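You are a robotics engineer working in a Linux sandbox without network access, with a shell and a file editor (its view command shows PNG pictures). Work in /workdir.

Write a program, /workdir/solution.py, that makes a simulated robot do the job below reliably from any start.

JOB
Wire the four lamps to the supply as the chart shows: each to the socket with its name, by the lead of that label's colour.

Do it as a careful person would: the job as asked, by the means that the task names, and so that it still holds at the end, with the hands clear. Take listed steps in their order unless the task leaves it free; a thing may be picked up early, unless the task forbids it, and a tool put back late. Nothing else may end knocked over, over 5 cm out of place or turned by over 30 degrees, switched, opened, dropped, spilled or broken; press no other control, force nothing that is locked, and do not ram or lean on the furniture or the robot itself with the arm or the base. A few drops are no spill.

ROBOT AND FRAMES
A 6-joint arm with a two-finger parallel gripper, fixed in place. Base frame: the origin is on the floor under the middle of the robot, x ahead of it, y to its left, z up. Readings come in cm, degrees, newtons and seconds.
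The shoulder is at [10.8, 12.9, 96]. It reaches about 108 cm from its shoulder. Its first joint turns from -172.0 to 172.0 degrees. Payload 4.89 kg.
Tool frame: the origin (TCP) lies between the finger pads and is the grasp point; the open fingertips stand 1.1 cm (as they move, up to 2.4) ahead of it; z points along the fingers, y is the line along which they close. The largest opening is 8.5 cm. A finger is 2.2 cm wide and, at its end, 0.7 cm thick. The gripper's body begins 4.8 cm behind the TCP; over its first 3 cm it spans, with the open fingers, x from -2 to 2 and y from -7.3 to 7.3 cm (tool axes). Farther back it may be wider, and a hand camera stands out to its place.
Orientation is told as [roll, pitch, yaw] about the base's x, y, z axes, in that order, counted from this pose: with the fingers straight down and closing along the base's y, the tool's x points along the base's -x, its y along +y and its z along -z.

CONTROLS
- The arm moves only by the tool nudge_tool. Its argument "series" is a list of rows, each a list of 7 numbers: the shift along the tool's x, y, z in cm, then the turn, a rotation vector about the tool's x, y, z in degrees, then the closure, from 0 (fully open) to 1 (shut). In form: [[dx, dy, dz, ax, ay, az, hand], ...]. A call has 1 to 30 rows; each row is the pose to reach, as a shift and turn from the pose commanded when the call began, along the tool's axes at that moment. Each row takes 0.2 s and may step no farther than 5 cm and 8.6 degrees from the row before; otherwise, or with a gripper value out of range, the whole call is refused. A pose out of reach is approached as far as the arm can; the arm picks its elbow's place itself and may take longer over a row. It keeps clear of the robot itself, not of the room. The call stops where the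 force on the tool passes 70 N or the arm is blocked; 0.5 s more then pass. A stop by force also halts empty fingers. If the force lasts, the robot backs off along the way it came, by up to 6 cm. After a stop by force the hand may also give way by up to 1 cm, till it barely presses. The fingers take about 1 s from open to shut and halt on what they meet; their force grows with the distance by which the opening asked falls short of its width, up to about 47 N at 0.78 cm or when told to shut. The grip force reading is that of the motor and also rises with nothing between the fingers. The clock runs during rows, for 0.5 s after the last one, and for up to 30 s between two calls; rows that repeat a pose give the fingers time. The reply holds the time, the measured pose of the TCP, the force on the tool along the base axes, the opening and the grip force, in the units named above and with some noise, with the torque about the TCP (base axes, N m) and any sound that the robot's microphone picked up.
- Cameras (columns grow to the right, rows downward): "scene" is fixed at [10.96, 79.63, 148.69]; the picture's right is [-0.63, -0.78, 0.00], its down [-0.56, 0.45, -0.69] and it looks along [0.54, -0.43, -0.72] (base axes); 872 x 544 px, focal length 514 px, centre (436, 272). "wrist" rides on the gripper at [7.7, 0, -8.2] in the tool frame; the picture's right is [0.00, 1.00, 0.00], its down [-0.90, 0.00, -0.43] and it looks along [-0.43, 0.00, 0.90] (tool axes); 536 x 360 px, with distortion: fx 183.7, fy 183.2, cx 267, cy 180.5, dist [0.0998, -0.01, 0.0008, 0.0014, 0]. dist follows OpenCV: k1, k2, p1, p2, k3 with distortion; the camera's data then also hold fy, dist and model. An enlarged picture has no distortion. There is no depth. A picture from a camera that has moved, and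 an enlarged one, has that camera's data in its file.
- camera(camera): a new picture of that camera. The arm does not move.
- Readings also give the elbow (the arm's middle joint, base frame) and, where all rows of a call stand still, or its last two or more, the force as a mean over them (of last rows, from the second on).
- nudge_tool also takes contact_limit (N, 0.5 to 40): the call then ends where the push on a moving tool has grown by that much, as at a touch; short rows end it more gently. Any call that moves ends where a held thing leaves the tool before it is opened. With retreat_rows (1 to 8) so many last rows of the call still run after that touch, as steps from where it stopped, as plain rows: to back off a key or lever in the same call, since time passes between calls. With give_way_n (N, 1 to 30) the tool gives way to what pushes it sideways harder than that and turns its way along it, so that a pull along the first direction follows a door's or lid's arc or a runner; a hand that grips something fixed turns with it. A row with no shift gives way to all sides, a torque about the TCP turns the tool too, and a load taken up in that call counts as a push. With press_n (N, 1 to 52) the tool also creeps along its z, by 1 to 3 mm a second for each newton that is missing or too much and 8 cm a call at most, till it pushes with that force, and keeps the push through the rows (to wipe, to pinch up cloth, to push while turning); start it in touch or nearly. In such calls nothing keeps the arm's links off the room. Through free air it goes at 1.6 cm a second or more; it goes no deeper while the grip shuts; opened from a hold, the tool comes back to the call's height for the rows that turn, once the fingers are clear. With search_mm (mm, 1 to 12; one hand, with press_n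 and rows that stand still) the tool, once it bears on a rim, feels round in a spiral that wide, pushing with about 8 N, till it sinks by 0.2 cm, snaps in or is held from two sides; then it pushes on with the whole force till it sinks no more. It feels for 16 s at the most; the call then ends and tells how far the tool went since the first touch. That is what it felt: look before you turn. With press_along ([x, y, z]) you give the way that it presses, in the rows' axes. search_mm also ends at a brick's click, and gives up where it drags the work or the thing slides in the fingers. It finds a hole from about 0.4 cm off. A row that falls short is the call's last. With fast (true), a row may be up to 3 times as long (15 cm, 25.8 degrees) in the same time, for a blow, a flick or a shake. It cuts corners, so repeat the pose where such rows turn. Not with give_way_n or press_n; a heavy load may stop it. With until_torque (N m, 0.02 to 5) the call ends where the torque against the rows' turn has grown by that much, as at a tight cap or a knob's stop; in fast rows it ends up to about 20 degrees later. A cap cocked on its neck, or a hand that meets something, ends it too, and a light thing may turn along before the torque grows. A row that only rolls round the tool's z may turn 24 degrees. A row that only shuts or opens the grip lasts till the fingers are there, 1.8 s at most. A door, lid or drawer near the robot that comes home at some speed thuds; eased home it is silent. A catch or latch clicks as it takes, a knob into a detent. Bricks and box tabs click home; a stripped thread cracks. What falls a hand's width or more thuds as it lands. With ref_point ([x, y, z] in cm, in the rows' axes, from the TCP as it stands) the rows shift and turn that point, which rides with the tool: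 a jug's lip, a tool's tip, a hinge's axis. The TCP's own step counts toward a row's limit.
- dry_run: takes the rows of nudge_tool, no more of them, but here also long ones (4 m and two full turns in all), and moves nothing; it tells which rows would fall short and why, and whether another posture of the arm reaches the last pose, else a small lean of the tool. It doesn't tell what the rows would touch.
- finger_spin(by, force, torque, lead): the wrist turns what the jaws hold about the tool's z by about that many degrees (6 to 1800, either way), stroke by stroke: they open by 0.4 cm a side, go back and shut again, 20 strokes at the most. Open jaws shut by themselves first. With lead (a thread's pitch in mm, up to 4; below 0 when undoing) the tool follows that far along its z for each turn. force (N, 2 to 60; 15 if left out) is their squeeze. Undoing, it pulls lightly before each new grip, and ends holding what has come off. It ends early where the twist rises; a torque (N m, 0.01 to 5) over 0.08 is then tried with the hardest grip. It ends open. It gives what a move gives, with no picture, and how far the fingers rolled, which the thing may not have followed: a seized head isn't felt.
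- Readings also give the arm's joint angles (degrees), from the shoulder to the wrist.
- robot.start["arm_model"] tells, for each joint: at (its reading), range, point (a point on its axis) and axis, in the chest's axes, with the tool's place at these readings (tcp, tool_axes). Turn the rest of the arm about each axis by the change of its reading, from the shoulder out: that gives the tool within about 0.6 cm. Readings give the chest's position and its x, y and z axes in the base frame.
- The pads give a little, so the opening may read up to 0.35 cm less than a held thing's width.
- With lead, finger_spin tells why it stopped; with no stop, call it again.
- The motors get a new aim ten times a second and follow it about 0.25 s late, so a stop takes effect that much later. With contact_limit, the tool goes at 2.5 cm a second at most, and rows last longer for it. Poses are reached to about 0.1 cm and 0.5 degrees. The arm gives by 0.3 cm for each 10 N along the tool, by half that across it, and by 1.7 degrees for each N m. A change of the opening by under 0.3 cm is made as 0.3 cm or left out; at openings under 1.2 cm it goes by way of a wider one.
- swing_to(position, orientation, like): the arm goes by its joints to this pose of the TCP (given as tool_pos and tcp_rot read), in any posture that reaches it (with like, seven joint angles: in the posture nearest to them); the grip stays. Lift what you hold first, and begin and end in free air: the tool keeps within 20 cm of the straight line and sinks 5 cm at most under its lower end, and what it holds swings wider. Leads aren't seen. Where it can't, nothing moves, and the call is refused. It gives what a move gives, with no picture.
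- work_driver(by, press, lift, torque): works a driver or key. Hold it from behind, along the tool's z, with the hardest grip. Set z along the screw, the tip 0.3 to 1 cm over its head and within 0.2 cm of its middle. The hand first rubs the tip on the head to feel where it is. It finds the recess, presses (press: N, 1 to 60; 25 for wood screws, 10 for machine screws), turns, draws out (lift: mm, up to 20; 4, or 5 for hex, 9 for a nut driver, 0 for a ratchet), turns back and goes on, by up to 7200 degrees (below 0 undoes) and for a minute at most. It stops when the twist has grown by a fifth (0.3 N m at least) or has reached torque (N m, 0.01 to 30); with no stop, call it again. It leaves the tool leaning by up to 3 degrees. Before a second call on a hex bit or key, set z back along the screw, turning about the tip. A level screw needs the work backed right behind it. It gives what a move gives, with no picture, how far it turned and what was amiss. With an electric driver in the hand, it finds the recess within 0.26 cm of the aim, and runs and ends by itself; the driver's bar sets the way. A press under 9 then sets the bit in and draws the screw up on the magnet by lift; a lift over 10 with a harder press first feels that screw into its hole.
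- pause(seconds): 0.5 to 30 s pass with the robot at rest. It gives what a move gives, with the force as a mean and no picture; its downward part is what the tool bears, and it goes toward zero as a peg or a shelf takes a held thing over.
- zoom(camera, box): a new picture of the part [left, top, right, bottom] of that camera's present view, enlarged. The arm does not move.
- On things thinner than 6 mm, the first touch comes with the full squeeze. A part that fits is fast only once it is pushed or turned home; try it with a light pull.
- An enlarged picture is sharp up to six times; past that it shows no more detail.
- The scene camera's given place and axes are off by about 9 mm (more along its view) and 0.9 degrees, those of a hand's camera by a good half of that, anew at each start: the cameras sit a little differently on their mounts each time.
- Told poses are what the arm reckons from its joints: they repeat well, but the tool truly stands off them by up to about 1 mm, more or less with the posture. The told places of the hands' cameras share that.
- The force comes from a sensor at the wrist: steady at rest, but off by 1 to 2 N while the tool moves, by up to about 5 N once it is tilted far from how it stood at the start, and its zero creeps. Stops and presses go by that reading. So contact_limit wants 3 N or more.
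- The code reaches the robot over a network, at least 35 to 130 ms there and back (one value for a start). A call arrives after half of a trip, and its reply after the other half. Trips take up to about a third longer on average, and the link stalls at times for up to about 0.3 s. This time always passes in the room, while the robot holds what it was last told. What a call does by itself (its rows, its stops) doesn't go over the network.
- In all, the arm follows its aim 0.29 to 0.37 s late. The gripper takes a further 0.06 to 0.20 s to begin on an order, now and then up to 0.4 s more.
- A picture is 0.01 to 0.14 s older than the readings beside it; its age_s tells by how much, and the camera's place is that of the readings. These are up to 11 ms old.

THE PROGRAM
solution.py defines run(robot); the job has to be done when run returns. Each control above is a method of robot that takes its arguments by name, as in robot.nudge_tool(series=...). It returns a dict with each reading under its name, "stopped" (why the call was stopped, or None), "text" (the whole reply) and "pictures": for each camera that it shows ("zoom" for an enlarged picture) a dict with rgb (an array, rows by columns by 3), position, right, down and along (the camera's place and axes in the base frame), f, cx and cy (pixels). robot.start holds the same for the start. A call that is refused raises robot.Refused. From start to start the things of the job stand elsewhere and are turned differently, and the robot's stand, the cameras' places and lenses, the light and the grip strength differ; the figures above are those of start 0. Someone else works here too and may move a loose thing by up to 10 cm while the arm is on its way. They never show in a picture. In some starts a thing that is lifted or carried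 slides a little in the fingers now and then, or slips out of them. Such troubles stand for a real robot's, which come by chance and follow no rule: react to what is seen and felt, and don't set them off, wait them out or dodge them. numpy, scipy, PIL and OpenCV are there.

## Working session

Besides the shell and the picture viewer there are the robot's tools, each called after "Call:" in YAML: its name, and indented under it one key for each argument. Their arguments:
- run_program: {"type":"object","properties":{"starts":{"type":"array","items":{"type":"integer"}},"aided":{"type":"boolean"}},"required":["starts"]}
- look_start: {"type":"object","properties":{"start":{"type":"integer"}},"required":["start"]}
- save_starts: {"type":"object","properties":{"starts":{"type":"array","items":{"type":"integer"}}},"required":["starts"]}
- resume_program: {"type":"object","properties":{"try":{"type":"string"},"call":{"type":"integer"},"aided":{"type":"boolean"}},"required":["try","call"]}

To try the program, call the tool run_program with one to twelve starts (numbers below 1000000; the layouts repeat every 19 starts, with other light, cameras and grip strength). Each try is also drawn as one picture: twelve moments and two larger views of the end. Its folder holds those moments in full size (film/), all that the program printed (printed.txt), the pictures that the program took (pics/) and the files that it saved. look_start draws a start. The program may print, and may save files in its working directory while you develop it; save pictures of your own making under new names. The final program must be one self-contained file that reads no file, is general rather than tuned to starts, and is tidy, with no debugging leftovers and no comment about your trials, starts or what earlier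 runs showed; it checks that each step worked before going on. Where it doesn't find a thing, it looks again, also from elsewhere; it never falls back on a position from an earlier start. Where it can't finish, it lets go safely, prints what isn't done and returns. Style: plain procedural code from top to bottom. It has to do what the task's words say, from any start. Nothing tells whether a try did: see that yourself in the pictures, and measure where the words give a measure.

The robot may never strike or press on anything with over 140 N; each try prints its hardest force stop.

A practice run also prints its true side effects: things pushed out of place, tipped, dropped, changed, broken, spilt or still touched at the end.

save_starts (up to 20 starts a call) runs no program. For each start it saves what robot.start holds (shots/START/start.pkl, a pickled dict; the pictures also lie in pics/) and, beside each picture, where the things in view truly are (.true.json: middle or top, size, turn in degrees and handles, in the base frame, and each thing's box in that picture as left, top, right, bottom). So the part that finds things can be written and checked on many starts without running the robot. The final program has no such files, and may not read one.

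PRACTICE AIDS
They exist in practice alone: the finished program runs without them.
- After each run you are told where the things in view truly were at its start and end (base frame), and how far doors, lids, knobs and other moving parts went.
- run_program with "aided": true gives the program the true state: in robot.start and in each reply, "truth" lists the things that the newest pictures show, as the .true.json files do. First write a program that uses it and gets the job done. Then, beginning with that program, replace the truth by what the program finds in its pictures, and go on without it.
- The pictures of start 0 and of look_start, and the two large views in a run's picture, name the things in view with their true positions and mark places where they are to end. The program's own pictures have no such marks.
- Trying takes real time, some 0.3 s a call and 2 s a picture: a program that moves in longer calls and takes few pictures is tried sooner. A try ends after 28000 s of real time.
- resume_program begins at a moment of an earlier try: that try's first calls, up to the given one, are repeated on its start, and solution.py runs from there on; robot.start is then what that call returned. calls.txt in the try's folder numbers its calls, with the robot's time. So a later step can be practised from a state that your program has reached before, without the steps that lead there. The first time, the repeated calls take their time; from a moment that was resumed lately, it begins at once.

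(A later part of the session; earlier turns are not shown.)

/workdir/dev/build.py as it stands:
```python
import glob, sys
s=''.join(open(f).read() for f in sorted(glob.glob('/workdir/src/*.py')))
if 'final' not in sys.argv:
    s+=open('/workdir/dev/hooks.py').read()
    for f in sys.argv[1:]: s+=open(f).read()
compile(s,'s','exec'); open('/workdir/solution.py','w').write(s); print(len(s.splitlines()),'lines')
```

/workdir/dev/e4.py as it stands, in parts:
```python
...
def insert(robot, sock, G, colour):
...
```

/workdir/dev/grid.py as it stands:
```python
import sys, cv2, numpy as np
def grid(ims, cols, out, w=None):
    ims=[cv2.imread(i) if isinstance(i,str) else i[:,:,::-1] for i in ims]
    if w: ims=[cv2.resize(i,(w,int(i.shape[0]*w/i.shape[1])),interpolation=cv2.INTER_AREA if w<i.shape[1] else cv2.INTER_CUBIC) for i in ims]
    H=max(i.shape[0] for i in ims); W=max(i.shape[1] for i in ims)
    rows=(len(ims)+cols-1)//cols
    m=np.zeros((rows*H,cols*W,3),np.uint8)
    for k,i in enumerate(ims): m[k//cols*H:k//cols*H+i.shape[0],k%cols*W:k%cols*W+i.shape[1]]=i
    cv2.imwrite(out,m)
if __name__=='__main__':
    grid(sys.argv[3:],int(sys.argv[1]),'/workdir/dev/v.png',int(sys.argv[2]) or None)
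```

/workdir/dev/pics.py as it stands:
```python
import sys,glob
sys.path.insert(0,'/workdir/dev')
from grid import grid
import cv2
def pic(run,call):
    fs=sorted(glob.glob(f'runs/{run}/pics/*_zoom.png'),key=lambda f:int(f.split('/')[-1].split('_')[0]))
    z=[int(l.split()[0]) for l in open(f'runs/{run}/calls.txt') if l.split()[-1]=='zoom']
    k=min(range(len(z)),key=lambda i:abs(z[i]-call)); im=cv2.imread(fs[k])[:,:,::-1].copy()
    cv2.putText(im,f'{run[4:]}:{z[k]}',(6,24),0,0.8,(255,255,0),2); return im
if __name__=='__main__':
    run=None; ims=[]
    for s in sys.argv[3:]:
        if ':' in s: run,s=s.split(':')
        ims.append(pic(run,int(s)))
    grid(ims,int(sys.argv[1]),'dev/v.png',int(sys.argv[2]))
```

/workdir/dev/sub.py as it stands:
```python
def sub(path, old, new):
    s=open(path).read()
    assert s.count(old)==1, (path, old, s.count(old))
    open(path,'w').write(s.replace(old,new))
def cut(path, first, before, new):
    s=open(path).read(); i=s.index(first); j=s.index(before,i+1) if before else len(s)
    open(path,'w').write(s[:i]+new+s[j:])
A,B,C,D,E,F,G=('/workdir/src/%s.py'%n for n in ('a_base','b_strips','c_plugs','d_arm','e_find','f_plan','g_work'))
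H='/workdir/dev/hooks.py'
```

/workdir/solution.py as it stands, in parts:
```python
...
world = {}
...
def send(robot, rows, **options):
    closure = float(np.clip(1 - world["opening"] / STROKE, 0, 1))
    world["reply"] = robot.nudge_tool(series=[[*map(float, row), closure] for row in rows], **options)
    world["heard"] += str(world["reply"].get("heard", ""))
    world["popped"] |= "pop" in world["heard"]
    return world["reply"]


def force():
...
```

Call:
run_program:
  starts: [157,1007,1009,1020,1025,1032]
  aided: true

```text
start 157: the program ran to its end; ended at 31 s after 22 calls; force stops 0; side effects: none; picture: runs/055_start157/film.png
truly, at the start (base frame, cm): blue test lead middle [44.7, 73.7, 74.4]; blue plug middle [31.9, 73.7, 74.7], turned -80.0 degrees; blue plug middle [32.8, 69.0, 74.7], turned -80.0 degrees; red test lead middle [49.9, 73.1, 74.3]; red plug middle [38.8, 66.7, 74.8], turned -48.0 degrees; red plug middle [41.9, 62.9, 74.7], turned -53.0 degrees; green test lead middle [83.4, 39.8, 74.5]; green plug middle [71.6, 34.3, 74.7], turned -53.0 degrees; green plug middle [74.3, 30.9, 74.8], turned -59.0 degrees; yellow test lead middle [82.5, 34.3, 74.5]; yellow plug middle [78.9, 22.3, 74.7], turned -6.0 degrees; yellow plug middle [83.7, 21.2, 74.7], turned -6.0 degrees
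truly, at the end (base frame, cm): blue test lead middle [44.7, 73.7, 74.4]; blue plug middle [31.9, 73.7, 74.7], turned -80.0 degrees; blue plug middle [32.8, 69.0, 74.7], turned -80.0 degrees; red test lead middle [49.9, 73.1, 74.3]; red plug middle [38.8, 66.7, 74.8], turned -48.0 degrees; green test lead middle [83.4, 39.8, 74.5]; green plug middle [71.6, 34.3, 74.7], turned -53.0 degrees; green plug middle [74.3, 30.9, 74.8], turned -59.0 degrees; yellow test lead middle [82.5, 34.3, 74.5]; yellow plug middle [78.9, 22.3, 74.7], turned -6.0 degrees; yellow plug middle [83.7, 21.2, 74.7], turned -6.0 degrees
0 [ 30.  52. 101.] -
1 [ 30.  52. 101.] -
2 [ 30.  52. 101.] (array([54., 47., 74.]), -45)
3 [ 58.  30. 109.] (array([54., 47., 74.]), -45)
4 [ 36.  52. 109.] (array([54., 47., 74.]), -45)
5 [ 66.   0. 109.] -
6 [ 58. -30. 109.] -
7 [ 36. -52. 109.] -
8 [ 46.  23. 109.] (array([54., 47., 74.]), -45)
9 [ 29.  40. 109.] (array([54., 47., 74.]), -45)
10 [ 52.   0. 109.] -
11 [ 46. -23. 109.] -
12 [ 29. -40. 109.] -

start 1007: the program ran to its end; ended at 30 s after 22 calls; force stops 0; side effects: none; picture: runs/055_start1007/film.png
truly, at the start (base frame, cm): blue test lead middle [44.7, 64.2, 74.3]; blue plug middle [32.5, 60.3, 74.7], turned -61.0 degrees; blue plug middle [34.8, 56.1, 74.7], turned -61.0 degrees; red test lead middle [58.2, 64.2, 74.3]; red plug middle [47.3, 58.2, 74.7], turned -36.0 degrees; red plug middle [51.2, 55.4, 74.7], turned -36.0 degrees; green test lead middle [85.2, 26.1, 74.3]; green plug middle [73.8, 20.1, 74.7], turned -51.0 degrees; green plug middle [76.8, 16.4, 74.7], turned -51.0 degrees; yellow test lead middle [97.7, 15.3, 74.3]; yellow plug middle [87.8, 7.2, 74.7], turned -40.0 degrees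; yellow plug middle [91.5, 4.1, 74.7], turned -40.0 degrees
truly, at the end (base frame, cm): blue test lead middle [44.7, 64.2, 74.3]; blue plug middle [32.5, 60.3, 74.7], turned -61.0 degrees; blue plug middle [34.8, 56.1, 74.7], turned -61.0 degrees; red test lead middle [58.2, 64.2, 74.3]; red plug middle [47.3, 58.2, 74.7], turned -36.0 degrees; red plug middle [51.2, 55.4, 74.7], turned -36.0 degrees; green test lead middle [85.2, 26.1, 74.3]; green plug middle [73.8, 20.1, 74.7], turned -51.0 degrees; green plug middle [76.8, 16.4, 74.7], turned -51.0 degrees; yellow test lead middle [97.7, 15.3, 74.3]; yellow plug middle [87.8, 7.2, 74.7], turned -40.0 degrees; yellow plug middle [91.5, 4.1, 74.7], turned -40.0 degrees
0 [ 55.  -9. 108.] (array([57., 30., 75.]), -45)
1 [ 55.  -9. 108.] (array([57., 31., 75.]), -45)
2 [ 55.  -9. 108.] -
3 [ 58.  30. 116.] (array([57., 29., 75.]), -45)
4 [ 36.  52. 117.] -
5 [ 66.   0. 116.] -
6 [ 58. -30. 116.] -
7 [ 36. -52. 116.] -
8 [ 46.  23. 116.] (array([57., 29., 75.]), -45)
9 [ 29.  40. 116.] -
10 [ 52.  -0. 116.] -
11 [ 46. -23. 116.] -
12 [ 29. -40. 116.] -

start 1009: the program ran to its end; ended at 30 s after 22 calls; force stops 0; side effects: none; picture: runs/055_start1009/film.png
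truly, at the start (base frame, cm): blue test lead middle [26.5, 83.2, 74.3]; blue plug middle [18.7, 73.0, 74.7], turned -26.0 degrees; blue plug middle [23.0, 70.9, 74.7], turned -26.0 degrees; red test lead middle [43.8, 65.6, 74.3]; red plug middle [33.7, 58.3, 74.7], turned -51.0 degrees; red plug middle [36.8, 54.6, 74.7], turned -51.0 degrees; green test lead middle [61.1, 28.2, 74.3]; green plug middle [50.9, 19.8, 74.7], turned -15.0 degrees; green plug middle [55.5, 18.5, 74.7], turned -15.0 degrees; yellow test lead middle [82.4, 25.9, 74.3]; yellow plug middle [78.2, 13.8, 74.7], turned -9.0 degrees; yellow plug middle [82.9, 13.1, 74.7], turned -9.0 degrees
truly, at the end (base frame, cm): blue test lead middle [26.5, 83.2, 74.3]; blue plug middle [18.7, 73.0, 74.7], turned -26.0 degrees; blue plug middle [23.0, 70.9, 74.7], turned -26.0 degrees; red test lead middle [43.8, 65.6, 74.3]; red plug middle [33.7, 58.3, 74.7], turned -51.0 degrees; red plug middle [36.8, 54.6, 74.7], turned -51.0 degrees; green test lead middle [61.1, 28.2, 74.3]; green plug middle [50.9, 19.8, 74.7], turned -15.0 degrees; green plug middle [55.5, 18.5, 74.7], turned -15.0 degrees; yellow test lead middle [82.4, 25.9, 74.3]; yellow plug middle [78.2, 13.8, 74.7], turned -9.0 degrees; yellow plug middle [82.9, 13.1, 74.7], turned -9.0 degrees
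0 [ 37.  44. 108.] (array([45., 37., 75.]), -45)
1 [ 37.  44. 108.] -
2 [ 37.  44. 108.] (array([43., 37., 75.]), -45)
3 [ 58.  30. 116.] -
4 [ 36.  52. 116.] -
5 [ 66.  -0. 116.] -
6 [ 58. -30. 116.] -
7 [ 36. -52. 116.] -
8 [ 46.  23. 116.] (array([43., 36., 75.]), -45)
9 [ 29.  40. 116.] (array([43., 36., 75.]), -45)
10 [ 52.  -0. 116.] -
11 [ 46. -23. 116.] -
12 [ 29. -40. 116.] -

start 1020: the program ran to its end; ended at 30 s after 22 calls; force stops 0; side effects: none; picture: runs/055_start1020/film.png
truly, at the start (base frame, cm): blue test lead middle [42.2, 66.6, 74.3]; blue plug middle [32.4, 58.2, 74.7], turned -39.0 degrees; blue plug middle [36.2, 55.2, 74.7], turned -39.0 degrees; red test lead middle [51.0, 55.9, 74.3]; red plug middle [41.6, 48.4, 74.7], turned -56.0 degrees; red plug middle [44.3, 44.4, 74.7], turned -56.0 degrees; green test lead middle [75.5, 29.8, 74.3]; green plug middle [63.3, 25.6, 74.7], turned -28.0 degrees; green plug middle [67.5, 23.4, 74.7], turned -28.0 degrees; yellow test lead middle [87.7, 29.4, 74.3]; yellow plug middle [78.8, 20.2, 74.7], turned -34.0 degrees; yellow plug middle [82.8, 17.6, 74.7], turned -34.0 degrees
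truly, at the end (base frame, cm): blue test lead middle [42.2, 66.6, 74.3]; blue plug middle [32.4, 58.2, 74.7], turned -39.0 degrees; blue plug middle [36.2, 55.2, 74.7], turned -39.0 degrees; red test lead middle [51.0, 55.9, 74.3]; red plug middle [41.6, 48.4, 74.7], turned -56.0 degrees; red plug middle [44.3, 44.4, 74.7], turned -56.0 degrees; green test lead middle [75.5, 29.8, 74.3]; green plug middle [63.3, 25.6, 74.7], turned -28.0 degrees; green plug middle [67.5, 23.4, 74.7], turned -28.0 degrees; yellow test lead middle [87.7, 29.4, 74.3]; yellow plug middle [78.8, 20.2, 74.7], turned -34.0 degrees; yellow plug middle [82.8, 17.6, 74.7], turned -34.0 degrees
0 [ 39.  22. 109.] (array([62., 39., 73.]), -45)
1 [ 39.  22. 109.] (array([62., 39., 73.]), -45)
2 [ 39.  22. 109.] -
3 [ 58.  30. 117.] (array([62., 40., 74.]), -45)
4 [ 36.  52. 117.] -
5 [ 66.   0. 117.] -
6 [ 58. -30. 117.] -
7 [ 36. -52. 117.] -
8 [ 46.  23. 117.] (array([62., 40., 74.]), -44)
9 [ 29.  40. 117.] (array([62., 40., 74.]), -44)
10 [ 52.   0. 117.] -
11 [ 46. -23. 117.] -
12 [ 29. -40. 117.] -

start 1025: the program ran to its end; ended at 30 s after 22 calls; force stops 0; side effects: none; picture: runs/055_start1025/film.png
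truly, at the start (base frame, cm): blue test lead middle [40.2, 84.1, 74.3]; blue plug middle [28.8, 78.1, 74.7], turned -52.0 degrees; blue plug middle [31.8, 74.4, 74.7], turned -52.0 degrees; red test lead middle [54.1, 78.4, 74.3]; red plug middle [44.6, 69.8, 74.7], turned -37.0 degrees; red plug middle [48.4, 66.9, 74.7], turned -37.0 degrees; green test lead middle [66.4, 36.2, 74.3]; green plug middle [53.9, 32.9, 74.7], turned -33.0 degrees; green plug middle [58.0, 30.3, 74.7], turned -33.0 degrees; yellow test lead middle [78.7, 27.9, 74.3]; yellow plug middle [66.9, 22.8, 74.7], turned -56.0 degrees; yellow plug middle [69.6, 18.8, 74.7], turned -56.0 degrees
truly, at the end (base frame, cm): blue test lead middle [40.2, 84.1, 74.3]; blue plug middle [28.8, 78.1, 74.7], turned -52.0 degrees; blue plug middle [31.8, 74.4, 74.7], turned -52.0 degrees; red test lead middle [54.1, 78.4, 74.3]; red plug middle [44.6, 69.8, 74.7], turned -37.0 degrees; red plug middle [48.4, 66.9, 74.7], turned -37.0 degrees; green test lead middle [66.4, 36.2, 74.3]; green plug middle [53.9, 32.9, 74.7], turned -33.0 degrees; green plug middle [58.0, 30.3, 74.7], turned -33.0 degrees; yellow test lead middle [78.7, 27.9, 74.3]; yellow plug middle [66.9, 22.8, 74.7], turned -56.0 degrees; yellow plug middle [69.6, 18.8, 74.7], turned -56.0 degrees
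0 [ 62.   1. 103.] (array([54., 50., 73.]), -44)
1 [ 62.   1. 103.] (array([54., 50., 73.]), -44)
2 [ 62.   1. 103.] -
3 [ 58.  30. 111.] (array([54., 47., 75.]), -45)
4 [ 36.  52. 111.] (array([54., 47., 74.]), -45)
5 [ 66.  -0. 111.] -
6 [ 58. -30. 111.] -
7 [ 36. -52. 110.] -
8 [ 46.  23. 111.] (array([54., 47., 75.]), -46)
9 [ 29.  40. 111.] (array([54., 47., 74.]), -45)
10 [ 52.  -0. 111.] -
11 [ 46. -23. 111.] -
12 [ 29. -40. 111.] -

start 1032: the program ran to its end; ended at 30 s after 22 calls; force stops 0; side effects: none; picture: runs/055_start1032/film.png
truly, at the start (base frame, cm): blue test lead middle [35.8, 83.5, 74.3]; blue plug middle [25.4, 76.0, 74.7], turned -44.0 degrees; blue plug middle [28.8, 72.7, 74.7], turned -44.0 degrees; red test lead middle [54.2, 81.7, 74.3]; red plug middle [43.0, 75.4, 74.7], turned -50.0 degrees; red plug middle [46.1, 71.7, 74.7], turned -50.0 degrees; green test lead middle [75.1, 38.5, 74.3]; green plug middle [63.7, 32.6, 74.7], turned -52.0 degrees; green plug middle [66.6, 28.8, 74.7], turned -52.0 degrees; yellow test lead middle [83.7, 29.0, 74.3]; yellow plug middle [72.6, 22.5, 74.7], turned -49.0 degrees; yellow plug middle [75.8, 18.9, 74.7], turned -49.0 degrees
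truly, at the end (base frame, cm): blue test lead middle [35.8, 83.5, 74.3]; blue plug middle [25.4, 76.0, 74.7], turned -44.0 degrees; blue plug middle [28.8, 72.7, 74.7], turned -44.0 degrees; red test lead middle [54.2, 81.7, 74.3]; red plug middle [43.0, 75.4, 74.7], turned -50.0 degrees; red plug middle [46.1, 71.7, 74.7], turned -50.0 degrees; green test lead middle [75.1, 38.5, 74.3]; green plug middle [63.7, 32.6, 74.7], turned -52.0 degrees; green plug middle [66.6, 28.8, 74.7], turned -52.0 degrees; yellow test lead middle [83.7, 29.0, 74.3]; yellow plug middle [72.6, 22.5, 74.7], turned -49.0 degrees; yellow plug middle [75.8, 18.9, 74.7], turned -49.0 degrees
0 [ 56.   1. 107.] (array([50., 50., 72.]), -46)
1 [ 56.   1. 107.] (array([50., 50., 72.]), -46)
2 [ 56.   1. 107.] -
3 [ 58.  30. 115.] (array([52., 50., 74.]), -45)
4 [ 36.  52. 115.] (array([52., 50., 74.]), -45)
5 [ 66.  -0. 114.] -
6 [ 58. -30. 115.] -
7 [ 36. -52. 115.] -
8 [ 46.  23. 114.] (array([52., 50., 74.]), -45)
9 [ 29.  40. 115.] (array([52., 50., 74.]), -45)
10 [ 52.  -0. 115.] -
11 [ 46. -23. 115.] -
12 [ 29. -40. 115.] -
```

```bash
cd /workdir && grep -h "  ! " runs/04[13]_start*/printed.txt | grep -v "None snap\|changed by as much" | cut -c1-260 | head -20
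```

```text
[ 279  502.5]   ! fell short [  8.6  -10.24  12.03] for [  9.03 -11.61  11.96] 0.0 [-16.2, 22.0, 0.0, 159.3, 212.2, 47.2, -48.8]
[ 280  503.4]   ! fell short [  8.58 -10.34  12.01] for [  9.03 -11.61  11.96] 0.0 [-16.4, 21.9, 0.0, 159.4, 212.1, 47.1, -49.0]
[ 283  531.0]   ! nudge_tool stopped in row 3: the held thing left the tool; the commanded pose is now the measured one None F [1.0, 0.4, 0.1] w 0.0 at [29.44  3.62  6.03]
[ 162  308.4]   ! nudge_tool stopped in row 6: the force on the tool passed its limit at 70 N (the readings are from after the stop); the commanded pose is now the measured one None F [-0.3, 0.8, 6.2] w 0.0 at [-25.39  -0.59   3.3 ]
[ 265  516.1]   ! nudge_tool stopped in row 8: the held thing left the tool; the commanded pose is now the measured one thud F [-0.7, -0.2, -1.7] w 0.0 at [30.77 -5.13 10.96]
```

```bash
cd /workdir && python3 - <<'E'
exec(open('/workdir/dev/sub.py').read())
sub(D,'''    world["popped"] |= "pop" in world["heard"]
''','''    world["popped"] |= "pop" in world["heard"]
    if "left the tool" in str(world["reply"]["stopped"]):
        print("A plug slipped from the fingers and has to be picked up again.")
''')
E
cp -r src dev/src_bak10; python3 dev/build.py final; awk 'length>120{print FILENAME": "FNR": "length}' solution.py
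```

```text
1631 lines
```

Call:
run_program:
  starts: [162,163,164,165,166,167,168,169,170,171,172,176]

```text
start 162: the program ran to its end; ended at 803 s after 437 calls; force stops 0; side effects: none; picture: runs/056_start162/film.png
truly, at the start (base frame, cm): blue test lead middle [44.1, 76.4, 74.4]; blue plug middle [30.9, 77.7, 74.7], turned -84.0 degrees; blue plug middle [32.1, 73.1, 74.7], turned -87.0 degrees; red test lead middle [44.2, 70.2, 74.5]; red plug middle [38.0, 58.8, 74.7], turned -19.0 degrees; red plug middle [42.7, 57.5, 74.7], turned -18.0 degrees; green test lead middle [86.4, 31.4, 74.4]; green plug middle [73.4, 30.4, 74.7], turned -80.0 degrees; green plug middle [75.0, 26.0, 74.7], turned -73.0 degrees; yellow test lead middle [93.7, 25.8, 74.4]; yellow plug middle [83.6, 18.1, 74.7], turned -45.0 degrees; yellow plug middle [87.0, 14.8, 74.7], turned -42.0 degrees
truly, at the end (base frame, cm): blue test lead middle [60.5, 43.4, 84.2]; blue plug middle [71.4, 40.3, 78.7], turned -45.0 degrees; blue plug middle [56.3, 37.8, 79.5], turned -45.0 degrees; red test lead middle [56.8, 50.8, 83.9]; red plug middle [47.8, 46.3, 79.5], turned -45.0 degrees; red plug middle [65.8, 45.9, 78.7], turned -44.0 degrees; green test lead middle [66.3, 43.9, 84.2]; green plug middle [60.1, 51.6, 78.7], turned -47.0 degrees; green plug middle [60.4, 33.6, 79.5], turned -43.0 degrees; yellow test lead middle [58.0, 45.2, 84.7]; yellow plug middle [52.0, 42.1, 79.5], turned -47.0 degrees; yellow plug middle [54.5, 57.3, 78.7], turned -46.0 degrees

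start 163: the program ran to its end; ended at 846 s after 430 calls; force stops 0; side effects: none; picture: runs/056_start163/film.png
truly, at the start (base frame, cm): blue test lead middle [43.2, 68.1, 74.3]; blue plug middle [34.2, 59.0, 74.7], turned -34.0 degrees; blue plug middle [38.1, 56.3, 74.7], turned -34.0 degrees; red test lead middle [55.8, 56.4, 74.3]; red plug middle [44.2, 53.2, 74.7], turned -78.0 degrees; red plug middle [45.2, 48.5, 74.7], turned -78.0 degrees; green test lead middle [80.7, 14.9, 74.3]; green plug middle [68.2, 11.8, 74.7], turned -65.0 degrees; green plug middle [70.2, 7.5, 74.7], turned -65.0 degrees; yellow test lead middle [94.3, 25.2, 74.3]; yellow plug middle [90.1, 13.0, 74.7], turned -8.0 degrees; yellow plug middle [94.9, 12.3, 74.7], turned -8.0 degrees
truly, at the end (base frame, cm): blue test lead middle [67.9, 34.0, 86.3]; blue plug middle [75.0, 29.7, 78.7], turned -45.0 degrees; blue plug middle [59.8, 27.2, 79.5], turned -45.0 degrees; red test lead middle [61.5, 43.0, 83.5]; red plug middle [51.3, 35.7, 79.5], turned -46.0 degrees; red plug middle [69.3, 35.3, 78.7], turned -44.0 degrees; green test lead middle [71.1, 33.6, 84.4]; green plug middle [63.6, 41.0, 78.7], turned -46.0 degrees; green plug middle [64.0, 23.0, 79.5], turned -45.0 degrees; yellow test lead middle [62.6, 38.8, 85.9]; yellow plug middle [55.5, 31.5, 79.5], turned -45.0 degrees; yellow plug middle [58.0, 46.7, 78.7], turned -46.0 degrees

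start 164: the program ran to its end; ended at 1095 s after 610 calls; force stops 0; side effects: none; picture: runs/056_start164/film.png
truly, at the start (base frame, cm): blue test lead middle [35.2, 82.1, 74.3]; blue plug middle [24.2, 75.5, 74.7], turned -48.0 degrees; blue plug middle [27.4, 71.9, 74.7], turned -48.0 degrees; red test lead middle [42.6, 59.1, 74.4]; red plug middle [38.5, 50.0, 74.7], turned -47.0 degrees; red plug middle [41.8, 46.5, 74.7], turned -47.0 degrees; green test lead middle [74.3, 36.2, 74.3]; green plug middle [63.6, 28.7, 74.7], turned -36.0 degrees; green plug middle [67.4, 25.9, 74.7], turned -36.0 degrees; yellow test lead middle [84.3, 24.7, 74.3]; yellow plug middle [72.2, 20.2, 74.7], turned -59.0 degrees; yellow plug middle [74.7, 16.1, 74.7], turned -59.0 degrees
truly, at the end (base frame, cm): blue test lead middle [64.0, 52.2, 84.9]; blue plug middle [71.4, 47.3, 78.7], turned -45.0 degrees; blue plug middle [56.2, 44.9, 79.5], turned -45.0 degrees; red test lead middle [54.7, 59.8, 80.0]; red plug middle [47.7, 53.4, 79.5], turned -44.0 degrees; red plug middle [65.7, 53.1, 78.7], turned -45.0 degrees; green test lead middle [67.7, 50.8, 83.2]; green plug middle [60.0, 58.6, 79.1], turned -45.0 degrees; green plug middle [60.5, 40.7, 79.5], turned -44.0 degrees; yellow test lead middle [59.2, 57.1, 84.7]; yellow plug middle [52.0, 49.1, 79.5], turned -45.0 degrees; yellow plug middle [54.4, 64.3, 78.7], turned -45.0 degrees

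start 165: the program ran to its end; ended at 867 s after 463 calls; force stops 0; side effects: none; picture: runs/056_start165/film.png
truly, at the start (base frame, cm): blue test lead middle [42.2, 66.6, 74.3]; blue plug middle [32.4, 58.3, 74.7], turned -39.0 degrees; blue plug middle [36.2, 55.3, 74.7], turned -39.0 degrees; red test lead middle [50.9, 55.9, 74.3]; red plug middle [41.6, 48.4, 74.7], turned -56.0 degrees; red plug middle [44.3, 44.5, 74.7], turned -56.0 degrees; green test lead middle [75.5, 29.8, 74.3]; green plug middle [63.3, 25.6, 74.7], turned -28.0 degrees; green plug middle [67.5, 23.4, 74.7], turned -28.0 degrees; yellow test lead middle [87.7, 29.4, 74.3]; yellow plug middle [78.8, 20.2, 74.7], turned -34.0 degrees; yellow plug middle [82.8, 17.6, 74.7], turned -34.0 degrees
truly, at the end (base frame, cm): blue test lead middle [70.9, 44.5, 87.1]; blue plug middle [78.5, 40.3, 78.7], turned -45.0 degrees; blue plug middle [63.3, 37.8, 79.5], turned -45.0 degrees; red test lead middle [65.4, 53.5, 81.9]; red plug middle [54.8, 46.4, 79.5], turned -46.0 degrees; red plug middle [72.8, 46.0, 78.7], turned -43.0 degrees; green test lead middle [74.0, 39.1, 81.9]; green plug middle [67.2, 51.6, 78.7], turned -46.0 degrees; green plug middle [67.5, 33.6, 79.5], turned -45.0 degrees; yellow test lead middle [66.0, 49.4, 86.5]; yellow plug middle [59.1, 42.1, 79.5], turned -44.0 degrees; yellow plug middle [61.5, 57.3, 78.7], turned -45.0 degrees

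start 166: the program ran to its end; ended at 859 s after 468 calls; force stops 0; side effects: none; picture: runs/056_start166/film.png
truly, at the start (base frame, cm): blue test lead middle [34.0, 70.7, 74.3]; blue plug middle [28.8, 60.2, 74.7], turned -35.0 degrees; blue plug middle [32.8, 57.5, 74.7], turned -35.0 degrees; red test lead middle [50.5, 74.8, 74.3]; red plug middle [38.1, 71.6, 74.7], turned -65.0 degrees; red plug middle [40.1, 67.3, 74.7], turned -65.0 degrees; green test lead middle [88.6, 43.9, 74.3]; green plug middle [77.3, 37.7, 74.7], turned -50.0 degrees; green plug middle [80.4, 34.0, 74.7], turned -50.0 degrees; yellow test lead middle [78.7, 31.6, 74.3]; yellow plug middle [66.2, 32.1, 74.7], turned -30.0 degrees; yellow plug middle [70.4, 29.7, 74.7], turned -30.0 degrees
truly, at the end (base frame, cm): blue test lead middle [64.0, 51.8, 87.3]; blue plug middle [71.4, 47.4, 78.7], turned -45.0 degrees; blue plug middle [56.2, 44.9, 79.5], turned -45.0 degrees; red test lead middle [58.1, 60.9, 83.6]; red plug middle [47.8, 53.4, 79.5], turned -45.0 degrees; red plug middle [65.8, 53.0, 78.7], turned -44.0 degrees; green test lead middle [67.7, 51.8, 84.3]; green plug middle [60.1, 58.7, 78.7], turned -46.0 degrees; green plug middle [60.5, 40.7, 79.5], turned -45.0 degrees; yellow test lead middle [47.9, 58.0, 80.5]; yellow plug middle [52.0, 49.2, 79.5], turned -47.0 degrees; yellow plug middle [54.4, 64.4, 78.7], turned 136.0 degrees

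start 167: the program ran to its end; ended at 925 s after 510 calls; force stops 0; side effects: none; picture: runs/056_start167/film.png
truly, at the start (base frame, cm): blue test lead middle [55.7, 66.6, 74.4]; blue plug middle [43.3, 62.6, 74.7], turned -63.0 degrees; blue plug middle [45.8, 58.9, 74.7], turned -61.0 degrees; red test lead middle [51.6, 57.0, 74.3]; red plug middle [40.9, 50.1, 74.7], turned -45.0 degrees; red plug middle [44.1, 46.5, 74.7], turned -46.0 degrees; green test lead middle [75.9, 20.5, 74.3]; green plug middle [65.8, 11.9, 74.7], turned -25.0 degrees; green plug middle [70.2, 9.8, 74.7], turned -25.0 degrees; yellow test lead middle [99.3, 23.9, 74.3]; yellow plug middle [92.0, 13.3, 74.7], turned -24.0 degrees; yellow plug middle [96.4, 11.4, 74.7], turned -24.0 degrees
truly, at the end (base frame, cm): blue test lead middle [70.9, 37.2, 87.4]; blue plug middle [78.5, 33.2, 78.7], turned -45.0 degrees; blue plug middle [63.3, 30.8, 79.5], turned -45.0 degrees; red test lead middle [65.2, 46.7, 83.1]; red plug middle [54.8, 39.3, 79.5], turned -46.0 degrees; red plug middle [72.8, 38.9, 78.7], turned -44.0 degrees; green test lead middle [74.8, 36.4, 83.6]; green plug middle [67.2, 44.5, 78.7], turned -46.0 degrees; green plug middle [67.6, 26.5, 79.5], turned -44.0 degrees; yellow test lead middle [66.0, 42.2, 86.7]; yellow plug middle [59.1, 35.0, 79.5], turned -45.0 degrees; yellow plug middle [61.5, 50.2, 78.7], turned -46.0 degrees

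start 168: the program ran to its end; ended at 1023 s after 523 calls; force stops 0; side effects: none; picture: runs/056_start168/film.png
truly, at the start (base frame, cm): blue test lead middle [38.3, 69.1, 74.3]; blue plug middle [28.1, 61.2, 74.7], turned -42.0 degrees; blue plug middle [31.7, 58.0, 74.7], turned -41.0 degrees; red test lead middle [40.5, 58.7, 74.3]; red plug middle [33.7, 47.8, 74.7], turned -21.0 degrees; red plug middle [38.2, 46.1, 74.7], turned -21.0 degrees; green test lead middle [88.9, 35.4, 76.0]; green plug middle [77.2, 30.8, 74.7], turned -53.0 degrees; green plug middle [80.1, 26.9, 74.7], turned -53.0 degrees; yellow test lead middle [87.6, 25.7, 74.3]; yellow plug middle [81.4, 14.5, 74.7], turned -18.0 degrees; yellow plug middle [85.9, 13.0, 74.7], turned -18.0 degrees
truly, at the end (base frame, cm): blue test lead middle [65.9, 41.8, 85.7]; blue plug middle [74.9, 36.7, 78.7], turned -45.0 degrees; blue plug middle [59.8, 34.3, 79.5], turned -45.0 degrees; red test lead middle [61.6, 50.0, 83.0]; red plug middle [51.3, 42.8, 79.5], turned -46.0 degrees; red plug middle [69.3, 42.4, 78.7], turned -44.0 degrees; green test lead middle [62.8, 36.1, 87.0]; green plug middle [63.9, 30.0, 79.5], turned 135.0 degrees; green plug middle [63.7, 48.1, 78.7], turned -47.0 degrees; yellow test lead middle [63.0, 45.6, 84.9]; yellow plug middle [55.5, 38.5, 79.5], turned -44.0 degrees; yellow plug middle [58.0, 53.7, 78.7], turned -45.0 degrees; wiring chart middle [88.2, 55.6, 87.3], turned -41.0 degrees
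A plug slipped from the fingers and has to be picked up again.

start 169: the program ran to its end; ended at 820 s after 446 calls; force stops 0; side effects: none; picture: runs/056_start169/film.png
truly, at the start (base frame, cm): blue test lead middle [27.2, 82.5, 74.3]; blue plug middle [22.0, 70.8, 74.7], turned -13.0 degrees; blue plug middle [26.6, 69.7, 74.7], turned -13.0 degrees; red test lead middle [37.4, 72.4, 74.3]; red plug middle [28.4, 63.1, 74.7], turned -33.0 degrees; red plug middle [32.5, 60.5, 74.7], turned -33.0 degrees; green test lead middle [61.7, 22.3, 74.4]; green plug middle [50.0, 16.0, 74.7], turned -33.0 degrees; green plug middle [54.0, 13.4, 74.7], turned -33.0 degrees; yellow test lead middle [70.8, 15.6, 74.3]; yellow plug middle [66.6, 3.5, 74.7], turned -9.0 degrees; yellow plug middle [71.3, 2.7, 74.7], turned -9.0 degrees
truly, at the end (base frame, cm): blue test lead middle [56.3, 38.2, 85.6]; blue plug middle [64.4, 33.2, 78.7], turned -45.0 degrees; blue plug middle [49.2, 30.8, 79.5], turned -45.0 degrees; red test lead middle [51.2, 46.6, 82.7]; red plug middle [40.7, 39.3, 79.5], turned -46.0 degrees; red plug middle [58.7, 38.9, 78.7], turned -44.0 degrees; green test lead middle [60.7, 36.3, 83.8]; green plug middle [53.0, 44.5, 78.7], turned -46.0 degrees; green plug middle [53.4, 26.5, 79.5], turned -44.0 degrees; yellow test lead middle [52.6, 41.9, 85.0]; yellow plug middle [44.9, 35.0, 79.5], turned -44.0 degrees; yellow plug middle [47.4, 50.2, 78.7], turned -46.0 degrees

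start 170: the program ran to its end; ended at 874 s after 451 calls; force stops 0; side effects: none; picture: runs/056_start170/film.png
truly, at the start (base frame, cm): blue test lead middle [40.2, 84.1, 74.3]; blue plug middle [28.8, 78.1, 74.7], turned -52.0 degrees; blue plug middle [31.8, 74.4, 74.7], turned -52.0 degrees; red test lead middle [54.1, 78.4, 74.3]; red plug middle [44.6, 69.8, 74.7], turned -37.0 degrees; red plug middle [48.4, 66.9, 74.7], turned -37.0 degrees; green test lead middle [66.4, 36.2, 74.3]; green plug middle [53.9, 32.9, 74.7], turned -33.0 degrees; green plug middle [58.0, 30.3, 74.7], turned -33.0 degrees; yellow test lead middle [78.7, 27.9, 74.3]; yellow plug middle [66.9, 22.8, 74.7], turned -56.0 degrees; yellow plug middle [69.6, 18.8, 74.7], turned -56.0 degrees
truly, at the end (base frame, cm): blue test lead middle [63.3, 52.4, 85.4]; blue plug middle [71.4, 47.4, 78.7], turned -46.0 degrees; blue plug middle [56.2, 44.9, 79.5], turned -45.0 degrees; red test lead middle [58.3, 60.6, 82.1]; red plug middle [47.7, 53.4, 79.5], turned -46.0 degrees; red plug middle [65.8, 53.0, 78.7], turned -43.0 degrees; green test lead middle [67.4, 47.4, 80.7]; green plug middle [60.1, 58.7, 78.7], turned -45.0 degrees; green plug middle [60.5, 40.7, 79.5], turned -44.0 degrees; yellow test lead middle [59.6, 56.1, 84.9]; yellow plug middle [52.0, 49.1, 79.5], turned -45.0 degrees; yellow plug middle [54.5, 64.3, 78.7], turned -46.0 degrees

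start 171: the program ran to its end; ended at 870 s after 477 calls; force stops 0; side effects: none; picture: runs/056_start171/film.png
truly, at the start (base frame, cm): blue test lead middle [44.8, 64.2, 74.3]; blue plug middle [32.5, 60.3, 74.7], turned -62.0 degrees; blue plug middle [34.8, 56.1, 74.7], turned -62.0 degrees; red test lead middle [58.2, 64.2, 74.3]; red plug middle [47.3, 58.2, 74.7], turned -36.0 degrees; red plug middle [51.2, 55.4, 74.7], turned -36.0 degrees; green test lead middle [85.2, 26.1, 74.3]; green plug middle [73.8, 20.1, 74.7], turned -51.0 degrees; green plug middle [76.8, 16.3, 74.7], turned -51.0 degrees; yellow test lead middle [97.7, 15.3, 74.3]; yellow plug middle [87.8, 7.1, 74.7], turned -40.0 degrees; yellow plug middle [91.5, 4.1, 74.7], turned -40.0 degrees
truly, at the end (base frame, cm): blue test lead middle [66.8, 34.7, 85.6]; blue plug middle [75.0, 29.7, 78.7], turned -45.0 degrees; blue plug middle [59.8, 27.2, 79.5], turned -45.0 degrees; red test lead middle [63.6, 42.2, 82.7]; red plug middle [51.3, 35.7, 79.5], turned -45.0 degrees; red plug middle [69.3, 35.4, 78.7], turned -43.0 degrees; green test lead middle [71.5, 33.5, 83.4]; green plug middle [63.7, 41.0, 78.7], turned -46.0 degrees; green plug middle [64.0, 23.0, 79.5], turned -44.0 degrees; yellow test lead middle [63.1, 38.5, 85.0]; yellow plug middle [55.5, 31.5, 79.5], turned -45.0 degrees; yellow plug middle [58.0, 46.6, 78.7], turned -46.0 degrees

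start 172: the program ran to its end; ended at 764 s after 420 calls; force stops 0; side effects: none; picture: runs/056_start172/film.png
truly, at the start (base frame, cm): blue test lead middle [34.6, 74.3, 74.3]; blue plug middle [22.6, 69.8, 74.7], turned -59.0 degrees; blue plug middle [25.0, 65.7, 74.7], turned -59.0 degrees; red test lead middle [44.5, 72.0, 74.3]; red plug middle [33.4, 65.5, 74.7], turned -49.0 degrees; red plug middle [36.5, 61.9, 74.7], turned -49.0 degrees; green test lead middle [75.4, 40.3, 74.3]; green plug middle [66.8, 30.3, 74.7], turned -15.0 degrees; green plug middle [71.4, 29.1, 74.7], turned -15.0 degrees; yellow test lead middle [80.3, 20.5, 74.3]; yellow plug middle [69.0, 14.4, 74.7], turned -51.0 degrees; yellow plug middle [72.1, 10.7, 74.7], turned -51.0 degrees
truly, at the end (base frame, cm): blue test lead middle [59.7, 49.0, 85.2]; blue plug middle [67.9, 43.8, 78.7], turned -45.0 degrees; blue plug middle [52.7, 41.4, 79.5], turned -45.0 degrees; red test lead middle [54.8, 57.2, 83.4]; red plug middle [44.2, 49.9, 79.5], turned -46.0 degrees; red plug middle [62.2, 49.5, 78.7], turned -44.0 degrees; green test lead middle [64.1, 47.2, 83.7]; green plug middle [56.5, 55.2, 78.7], turned -46.0 degrees; green plug middle [57.0, 37.1, 79.5], turned -44.0 degrees; yellow test lead middle [56.2, 52.5, 84.7]; yellow plug middle [48.5, 45.6, 79.5], turned -44.0 degrees; yellow plug middle [50.9, 60.8, 78.7], turned -45.0 degrees
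A plug slipped from the fingers and has to be picked up again.

start 176: the program ran to its end; ended at 731 s after 401 calls; force stops 0; side effects: none; picture: runs/056_start176/film.png
truly, at the start (base frame, cm): blue test lead middle [44.8, 73.7, 74.4]; blue plug middle [32.0, 73.7, 74.7], turned -80.0 degrees; blue plug middle [32.8, 69.0, 74.7], turned -80.0 degrees; red test lead middle [49.9, 73.1, 74.3]; red plug middle [38.9, 66.7, 74.8], turned -48.0 degrees; red plug middle [42.0, 62.9, 74.7], turned -53.0 degrees; green test lead middle [83.4, 39.7, 74.5]; green plug middle [71.6, 34.3, 74.7], turned -53.0 degrees; green plug middle [74.3, 30.9, 74.8], turned -59.0 degrees; yellow test lead middle [82.6, 34.3, 74.5]; yellow plug middle [78.9, 22.3, 74.7], turned -6.0 degrees; yellow plug middle [83.7, 21.2, 74.7], turned -6.0 degrees
truly, at the end (base frame, cm): blue test lead middle [59.2, 50.2, 85.2]; blue plug middle [71.4, 47.4, 78.7], turned -46.0 degrees; blue plug middle [56.2, 44.9, 79.5], turned -45.0 degrees; red test lead middle [55.9, 58.4, 82.3]; red plug middle [47.8, 53.3, 79.5], turned -45.0 degrees; red plug middle [65.7, 53.1, 78.7], turned -43.0 degrees; green test lead middle [61.7, 47.3, 83.5]; green plug middle [60.1, 58.7, 78.7], turned -47.0 degrees; green plug middle [60.4, 40.7, 79.5], turned -46.0 degrees; yellow test lead middle [58.1, 52.1, 84.4]; yellow plug middle [52.0, 49.2, 79.5], turned -45.0 degrees; yellow plug middle [54.5, 64.3, 78.7], turned -46.0 degrees
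```

```bash
cd /workdir; tail -175 runs/056_start164/calls.txt | awk '{printf "%s:%s%s ", $1, $2, substr($4,1,1)}'; echo; python3 - <<'E'
import sys; sys.path.insert(0,'dev')
from pics import *
run='056_start164'
z=[int(l.split()[0]) for l in open(f'runs/{run}/calls.txt') if l.split()[-1]=='zoom']
grid([pic(run,c) for c in z[-48:]],8,'dev/v.png',250)
E
```

```text
436:739.9n 437:741.3n 438:742.6n 439:743.8n 440:745.1n 441:745.2z 442:746.2n 443:749.6n 444:753.3n 445:755.5n 446:762.1n 447:763.9n 448:764.0z 449:764.1z 450:766.3n 451:766.4z 452:768.4n 453:768.5z 454:770.6n 455:770.7z 456:776.0n 457:776.1z 458:778.7n 459:778.8z 460:780.4n 461:781.8n 462:781.9z 463:802.2n 464:815.5n 465:815.6z 466:819.9n 467:821.2n 468:822.4n 469:823.7n 470:823.8z 471:825.1n 472:826.7n 473:827.9n 474:829.2n 475:830.6n 476:831.9n 477:833.3n 478:834.6n 479:836.0n 480:837.3n 481:838.5n 482:839.6n 483:840.6n 484:842.1n 485:843.3n 486:844.6n 487:846.0n 488:847.3n 489:848.5n 490:849.8n 491:849.9z 492:850.9n 493:854.3n 494:863.2n 495:865.6n 496:872.1n 497:875.2n 498:875.3z 499:875.4z 500:877.9n 501:878.0z 502:879.9n 503:880.0z 504:882.9n 505:883.0z 506:886.0n 507:886.0z 508:888.5n 509:888.6z 510:890.2n 511:891.6n 512:901.6n 513:903.3n 514:904.7n 515:908.0n 516:911.0n 517:911.1z 518:913.3n 519:913.3z 520:915.9n 521:916.0z 522:919.7n 523:919.8z 524:922.4n 525:922.4z 526:924.1n 527:925.4n 528:925.5z 529:942.5n 530:942.5z 531:944.4n 532:945.6n 533:946.9n 534:948.3n 535:948.4z 536:949.7n 537:951.2n 538:952.4n 539:953.7n 540:955.1n 541:956.4n 542:957.9n 543:959.2n 544:960.6n 545:961.9n 546:963.1n 547:964.4n 548:964.5z 549:965.5n 550:968.9n 551:972.6n 552:974.8n 553:981.4n 554:983.1n 555:983.2z 556:983.4z 557:985.6n 558:985.6z 559:987.6n 560:987.7z 561:989.7n 562:989.8z 563:995.2n 564:995.3z 565:997.8n 566:997.8z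 567:999.5n 568:1000.8n 569:1000.9z 570:1022.1n 571:1035.3n 572:1035.4z 573:1039.5n 574:1040.9n 575:1042.0n 576:1043.4n 577:1044.8n 578:1044.8z 579:1046.2n 580:1047.7n 581:1049.5n 582:1051.2n 583:1053.0n 584:1054.7n 585:1055.9n 586:1057.2n 587:1058.6n 588:1059.9n 589:1061.3n 590:1062.6n 591:1064.0n 592:1065.3n 593:1066.7n 594:1067.8n 595:1069.2n 596:1069.3z 597:1070.3n 598:1073.7n 599:1082.6n 600:1085.2n 601:1091.8n 602:1093.5n 603:1093.6z 604:1093.8z 605:1094.0z 606:1094.1z 607:1094.3z 608:1094.4z 609:1094.6z 610:1094.7z 
```

View /workdir/dev/v.png

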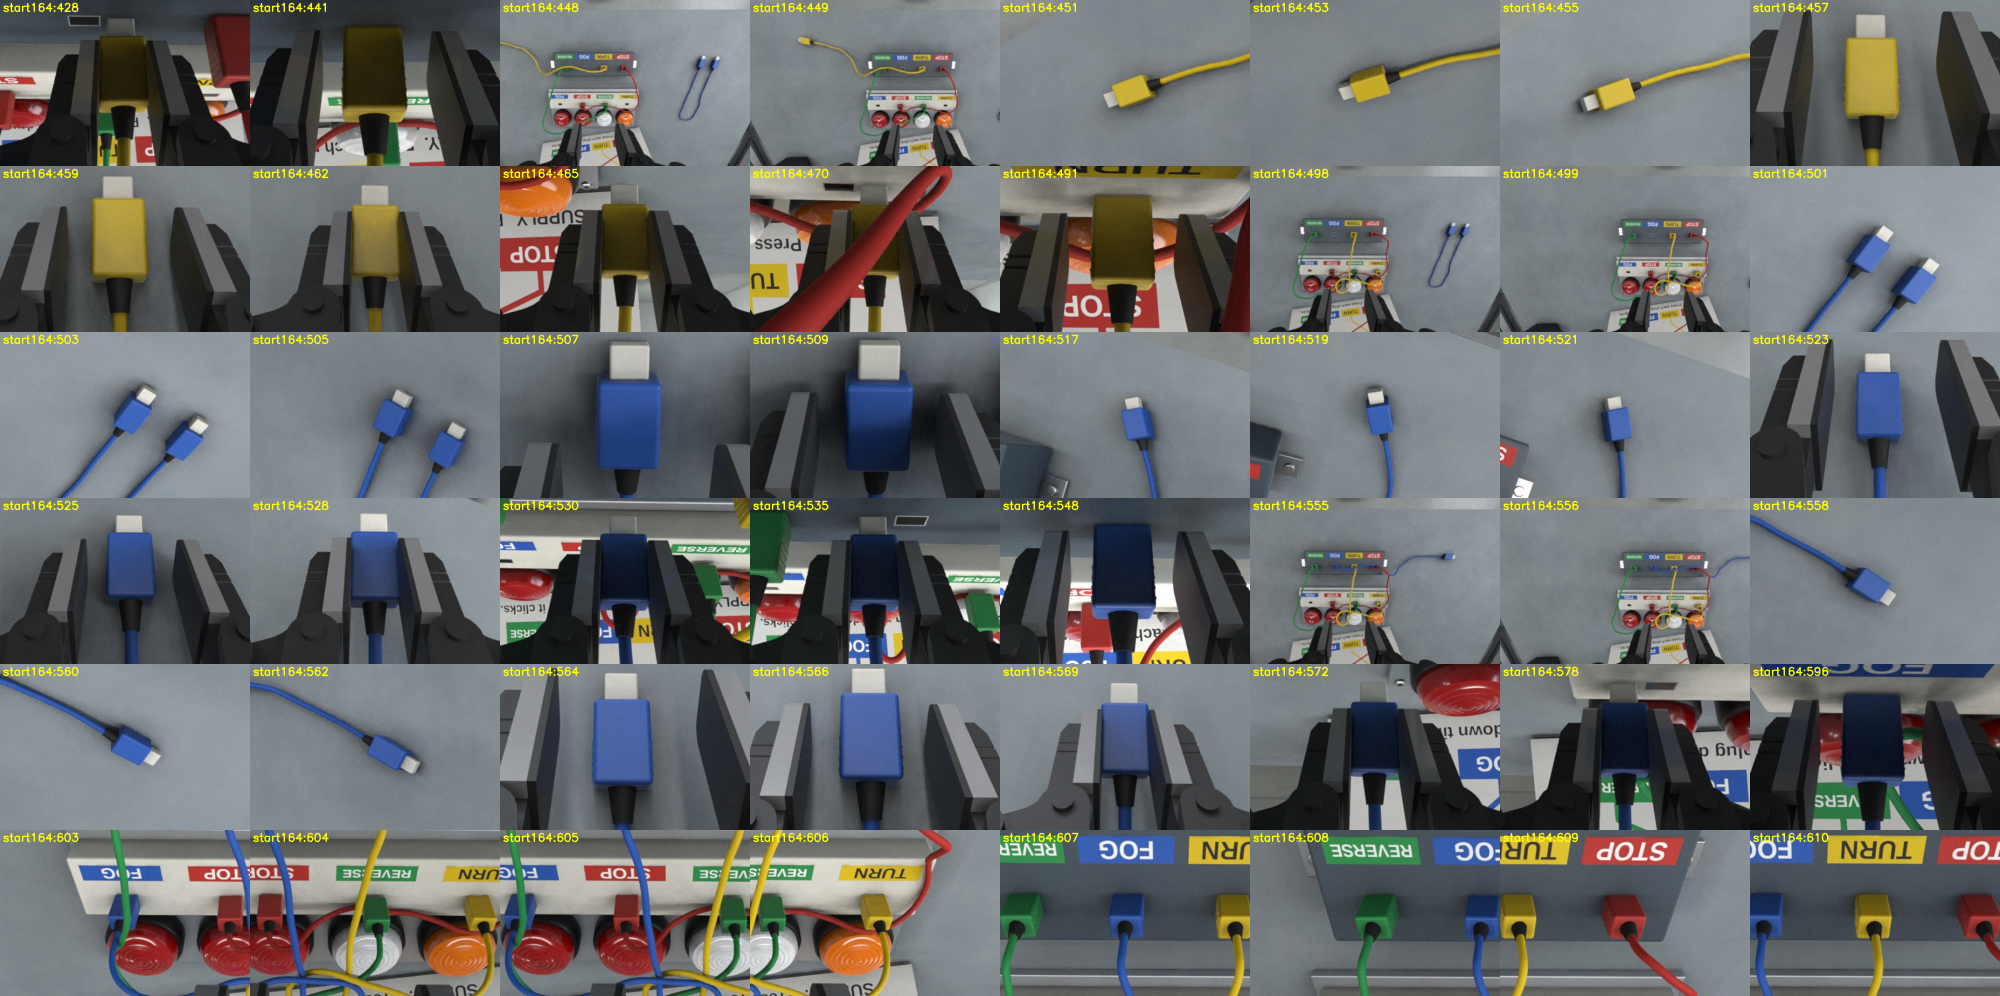

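```bash
cd /workdir && python3 - <<'E'
import sys; sys.path.insert(0,'dev')
from pics import *
run='056_start164'
z=[int(l.split()[0]) for l in open(f'runs/{run}/calls.txt') if l.split()[-1]=='zoom']
print(z)
zz=[c for c in z if 150<c<425]
grid([pic(run,c) for c in zz[:64]],8,'dev/v.png',250)
grid([pic(run,c) for c in (604,605,606,498)],2,'dev/m0.png',800)
E
```

```text
[1, 3, 5, 7, 9, 11, 13, 15, 16, 18, 20, 22, 24, 26, 34, 36, 38, 40, 42, 45, 47, 52, 66, 73, 74, 76, 78, 80, 82, 84, 87, 89, 94, 117, 121, 133, 149, 153, 165, 182, 186, 198, 211, 224, 244, 245, 247, 248, 250, 252, 254, 256, 258, 266, 268, 270, 272, 274, 277, 280, 285, 299, 306, 307, 309, 311, 313, 315, 317, 320, 322, 328, 337, 342, 350, 355, 364, 369, 384, 391, 392, 394, 396, 398, 400, 402, 410, 412, 414, 416, 418, 421, 423, 428, 441, 448, 449, 451, 453, 455, 457, 459, 462, 465, 470, 491, 498, 499, 501, 503, 505, 507, 509, 517, 519, 521, 523, 525, 528, 530, 535, 548, 555, 556, 558, 560, 562, 564, 566, 569, 572, 578, 596, 603, 604, 605, 606, 607, 608, 609, 610]
```

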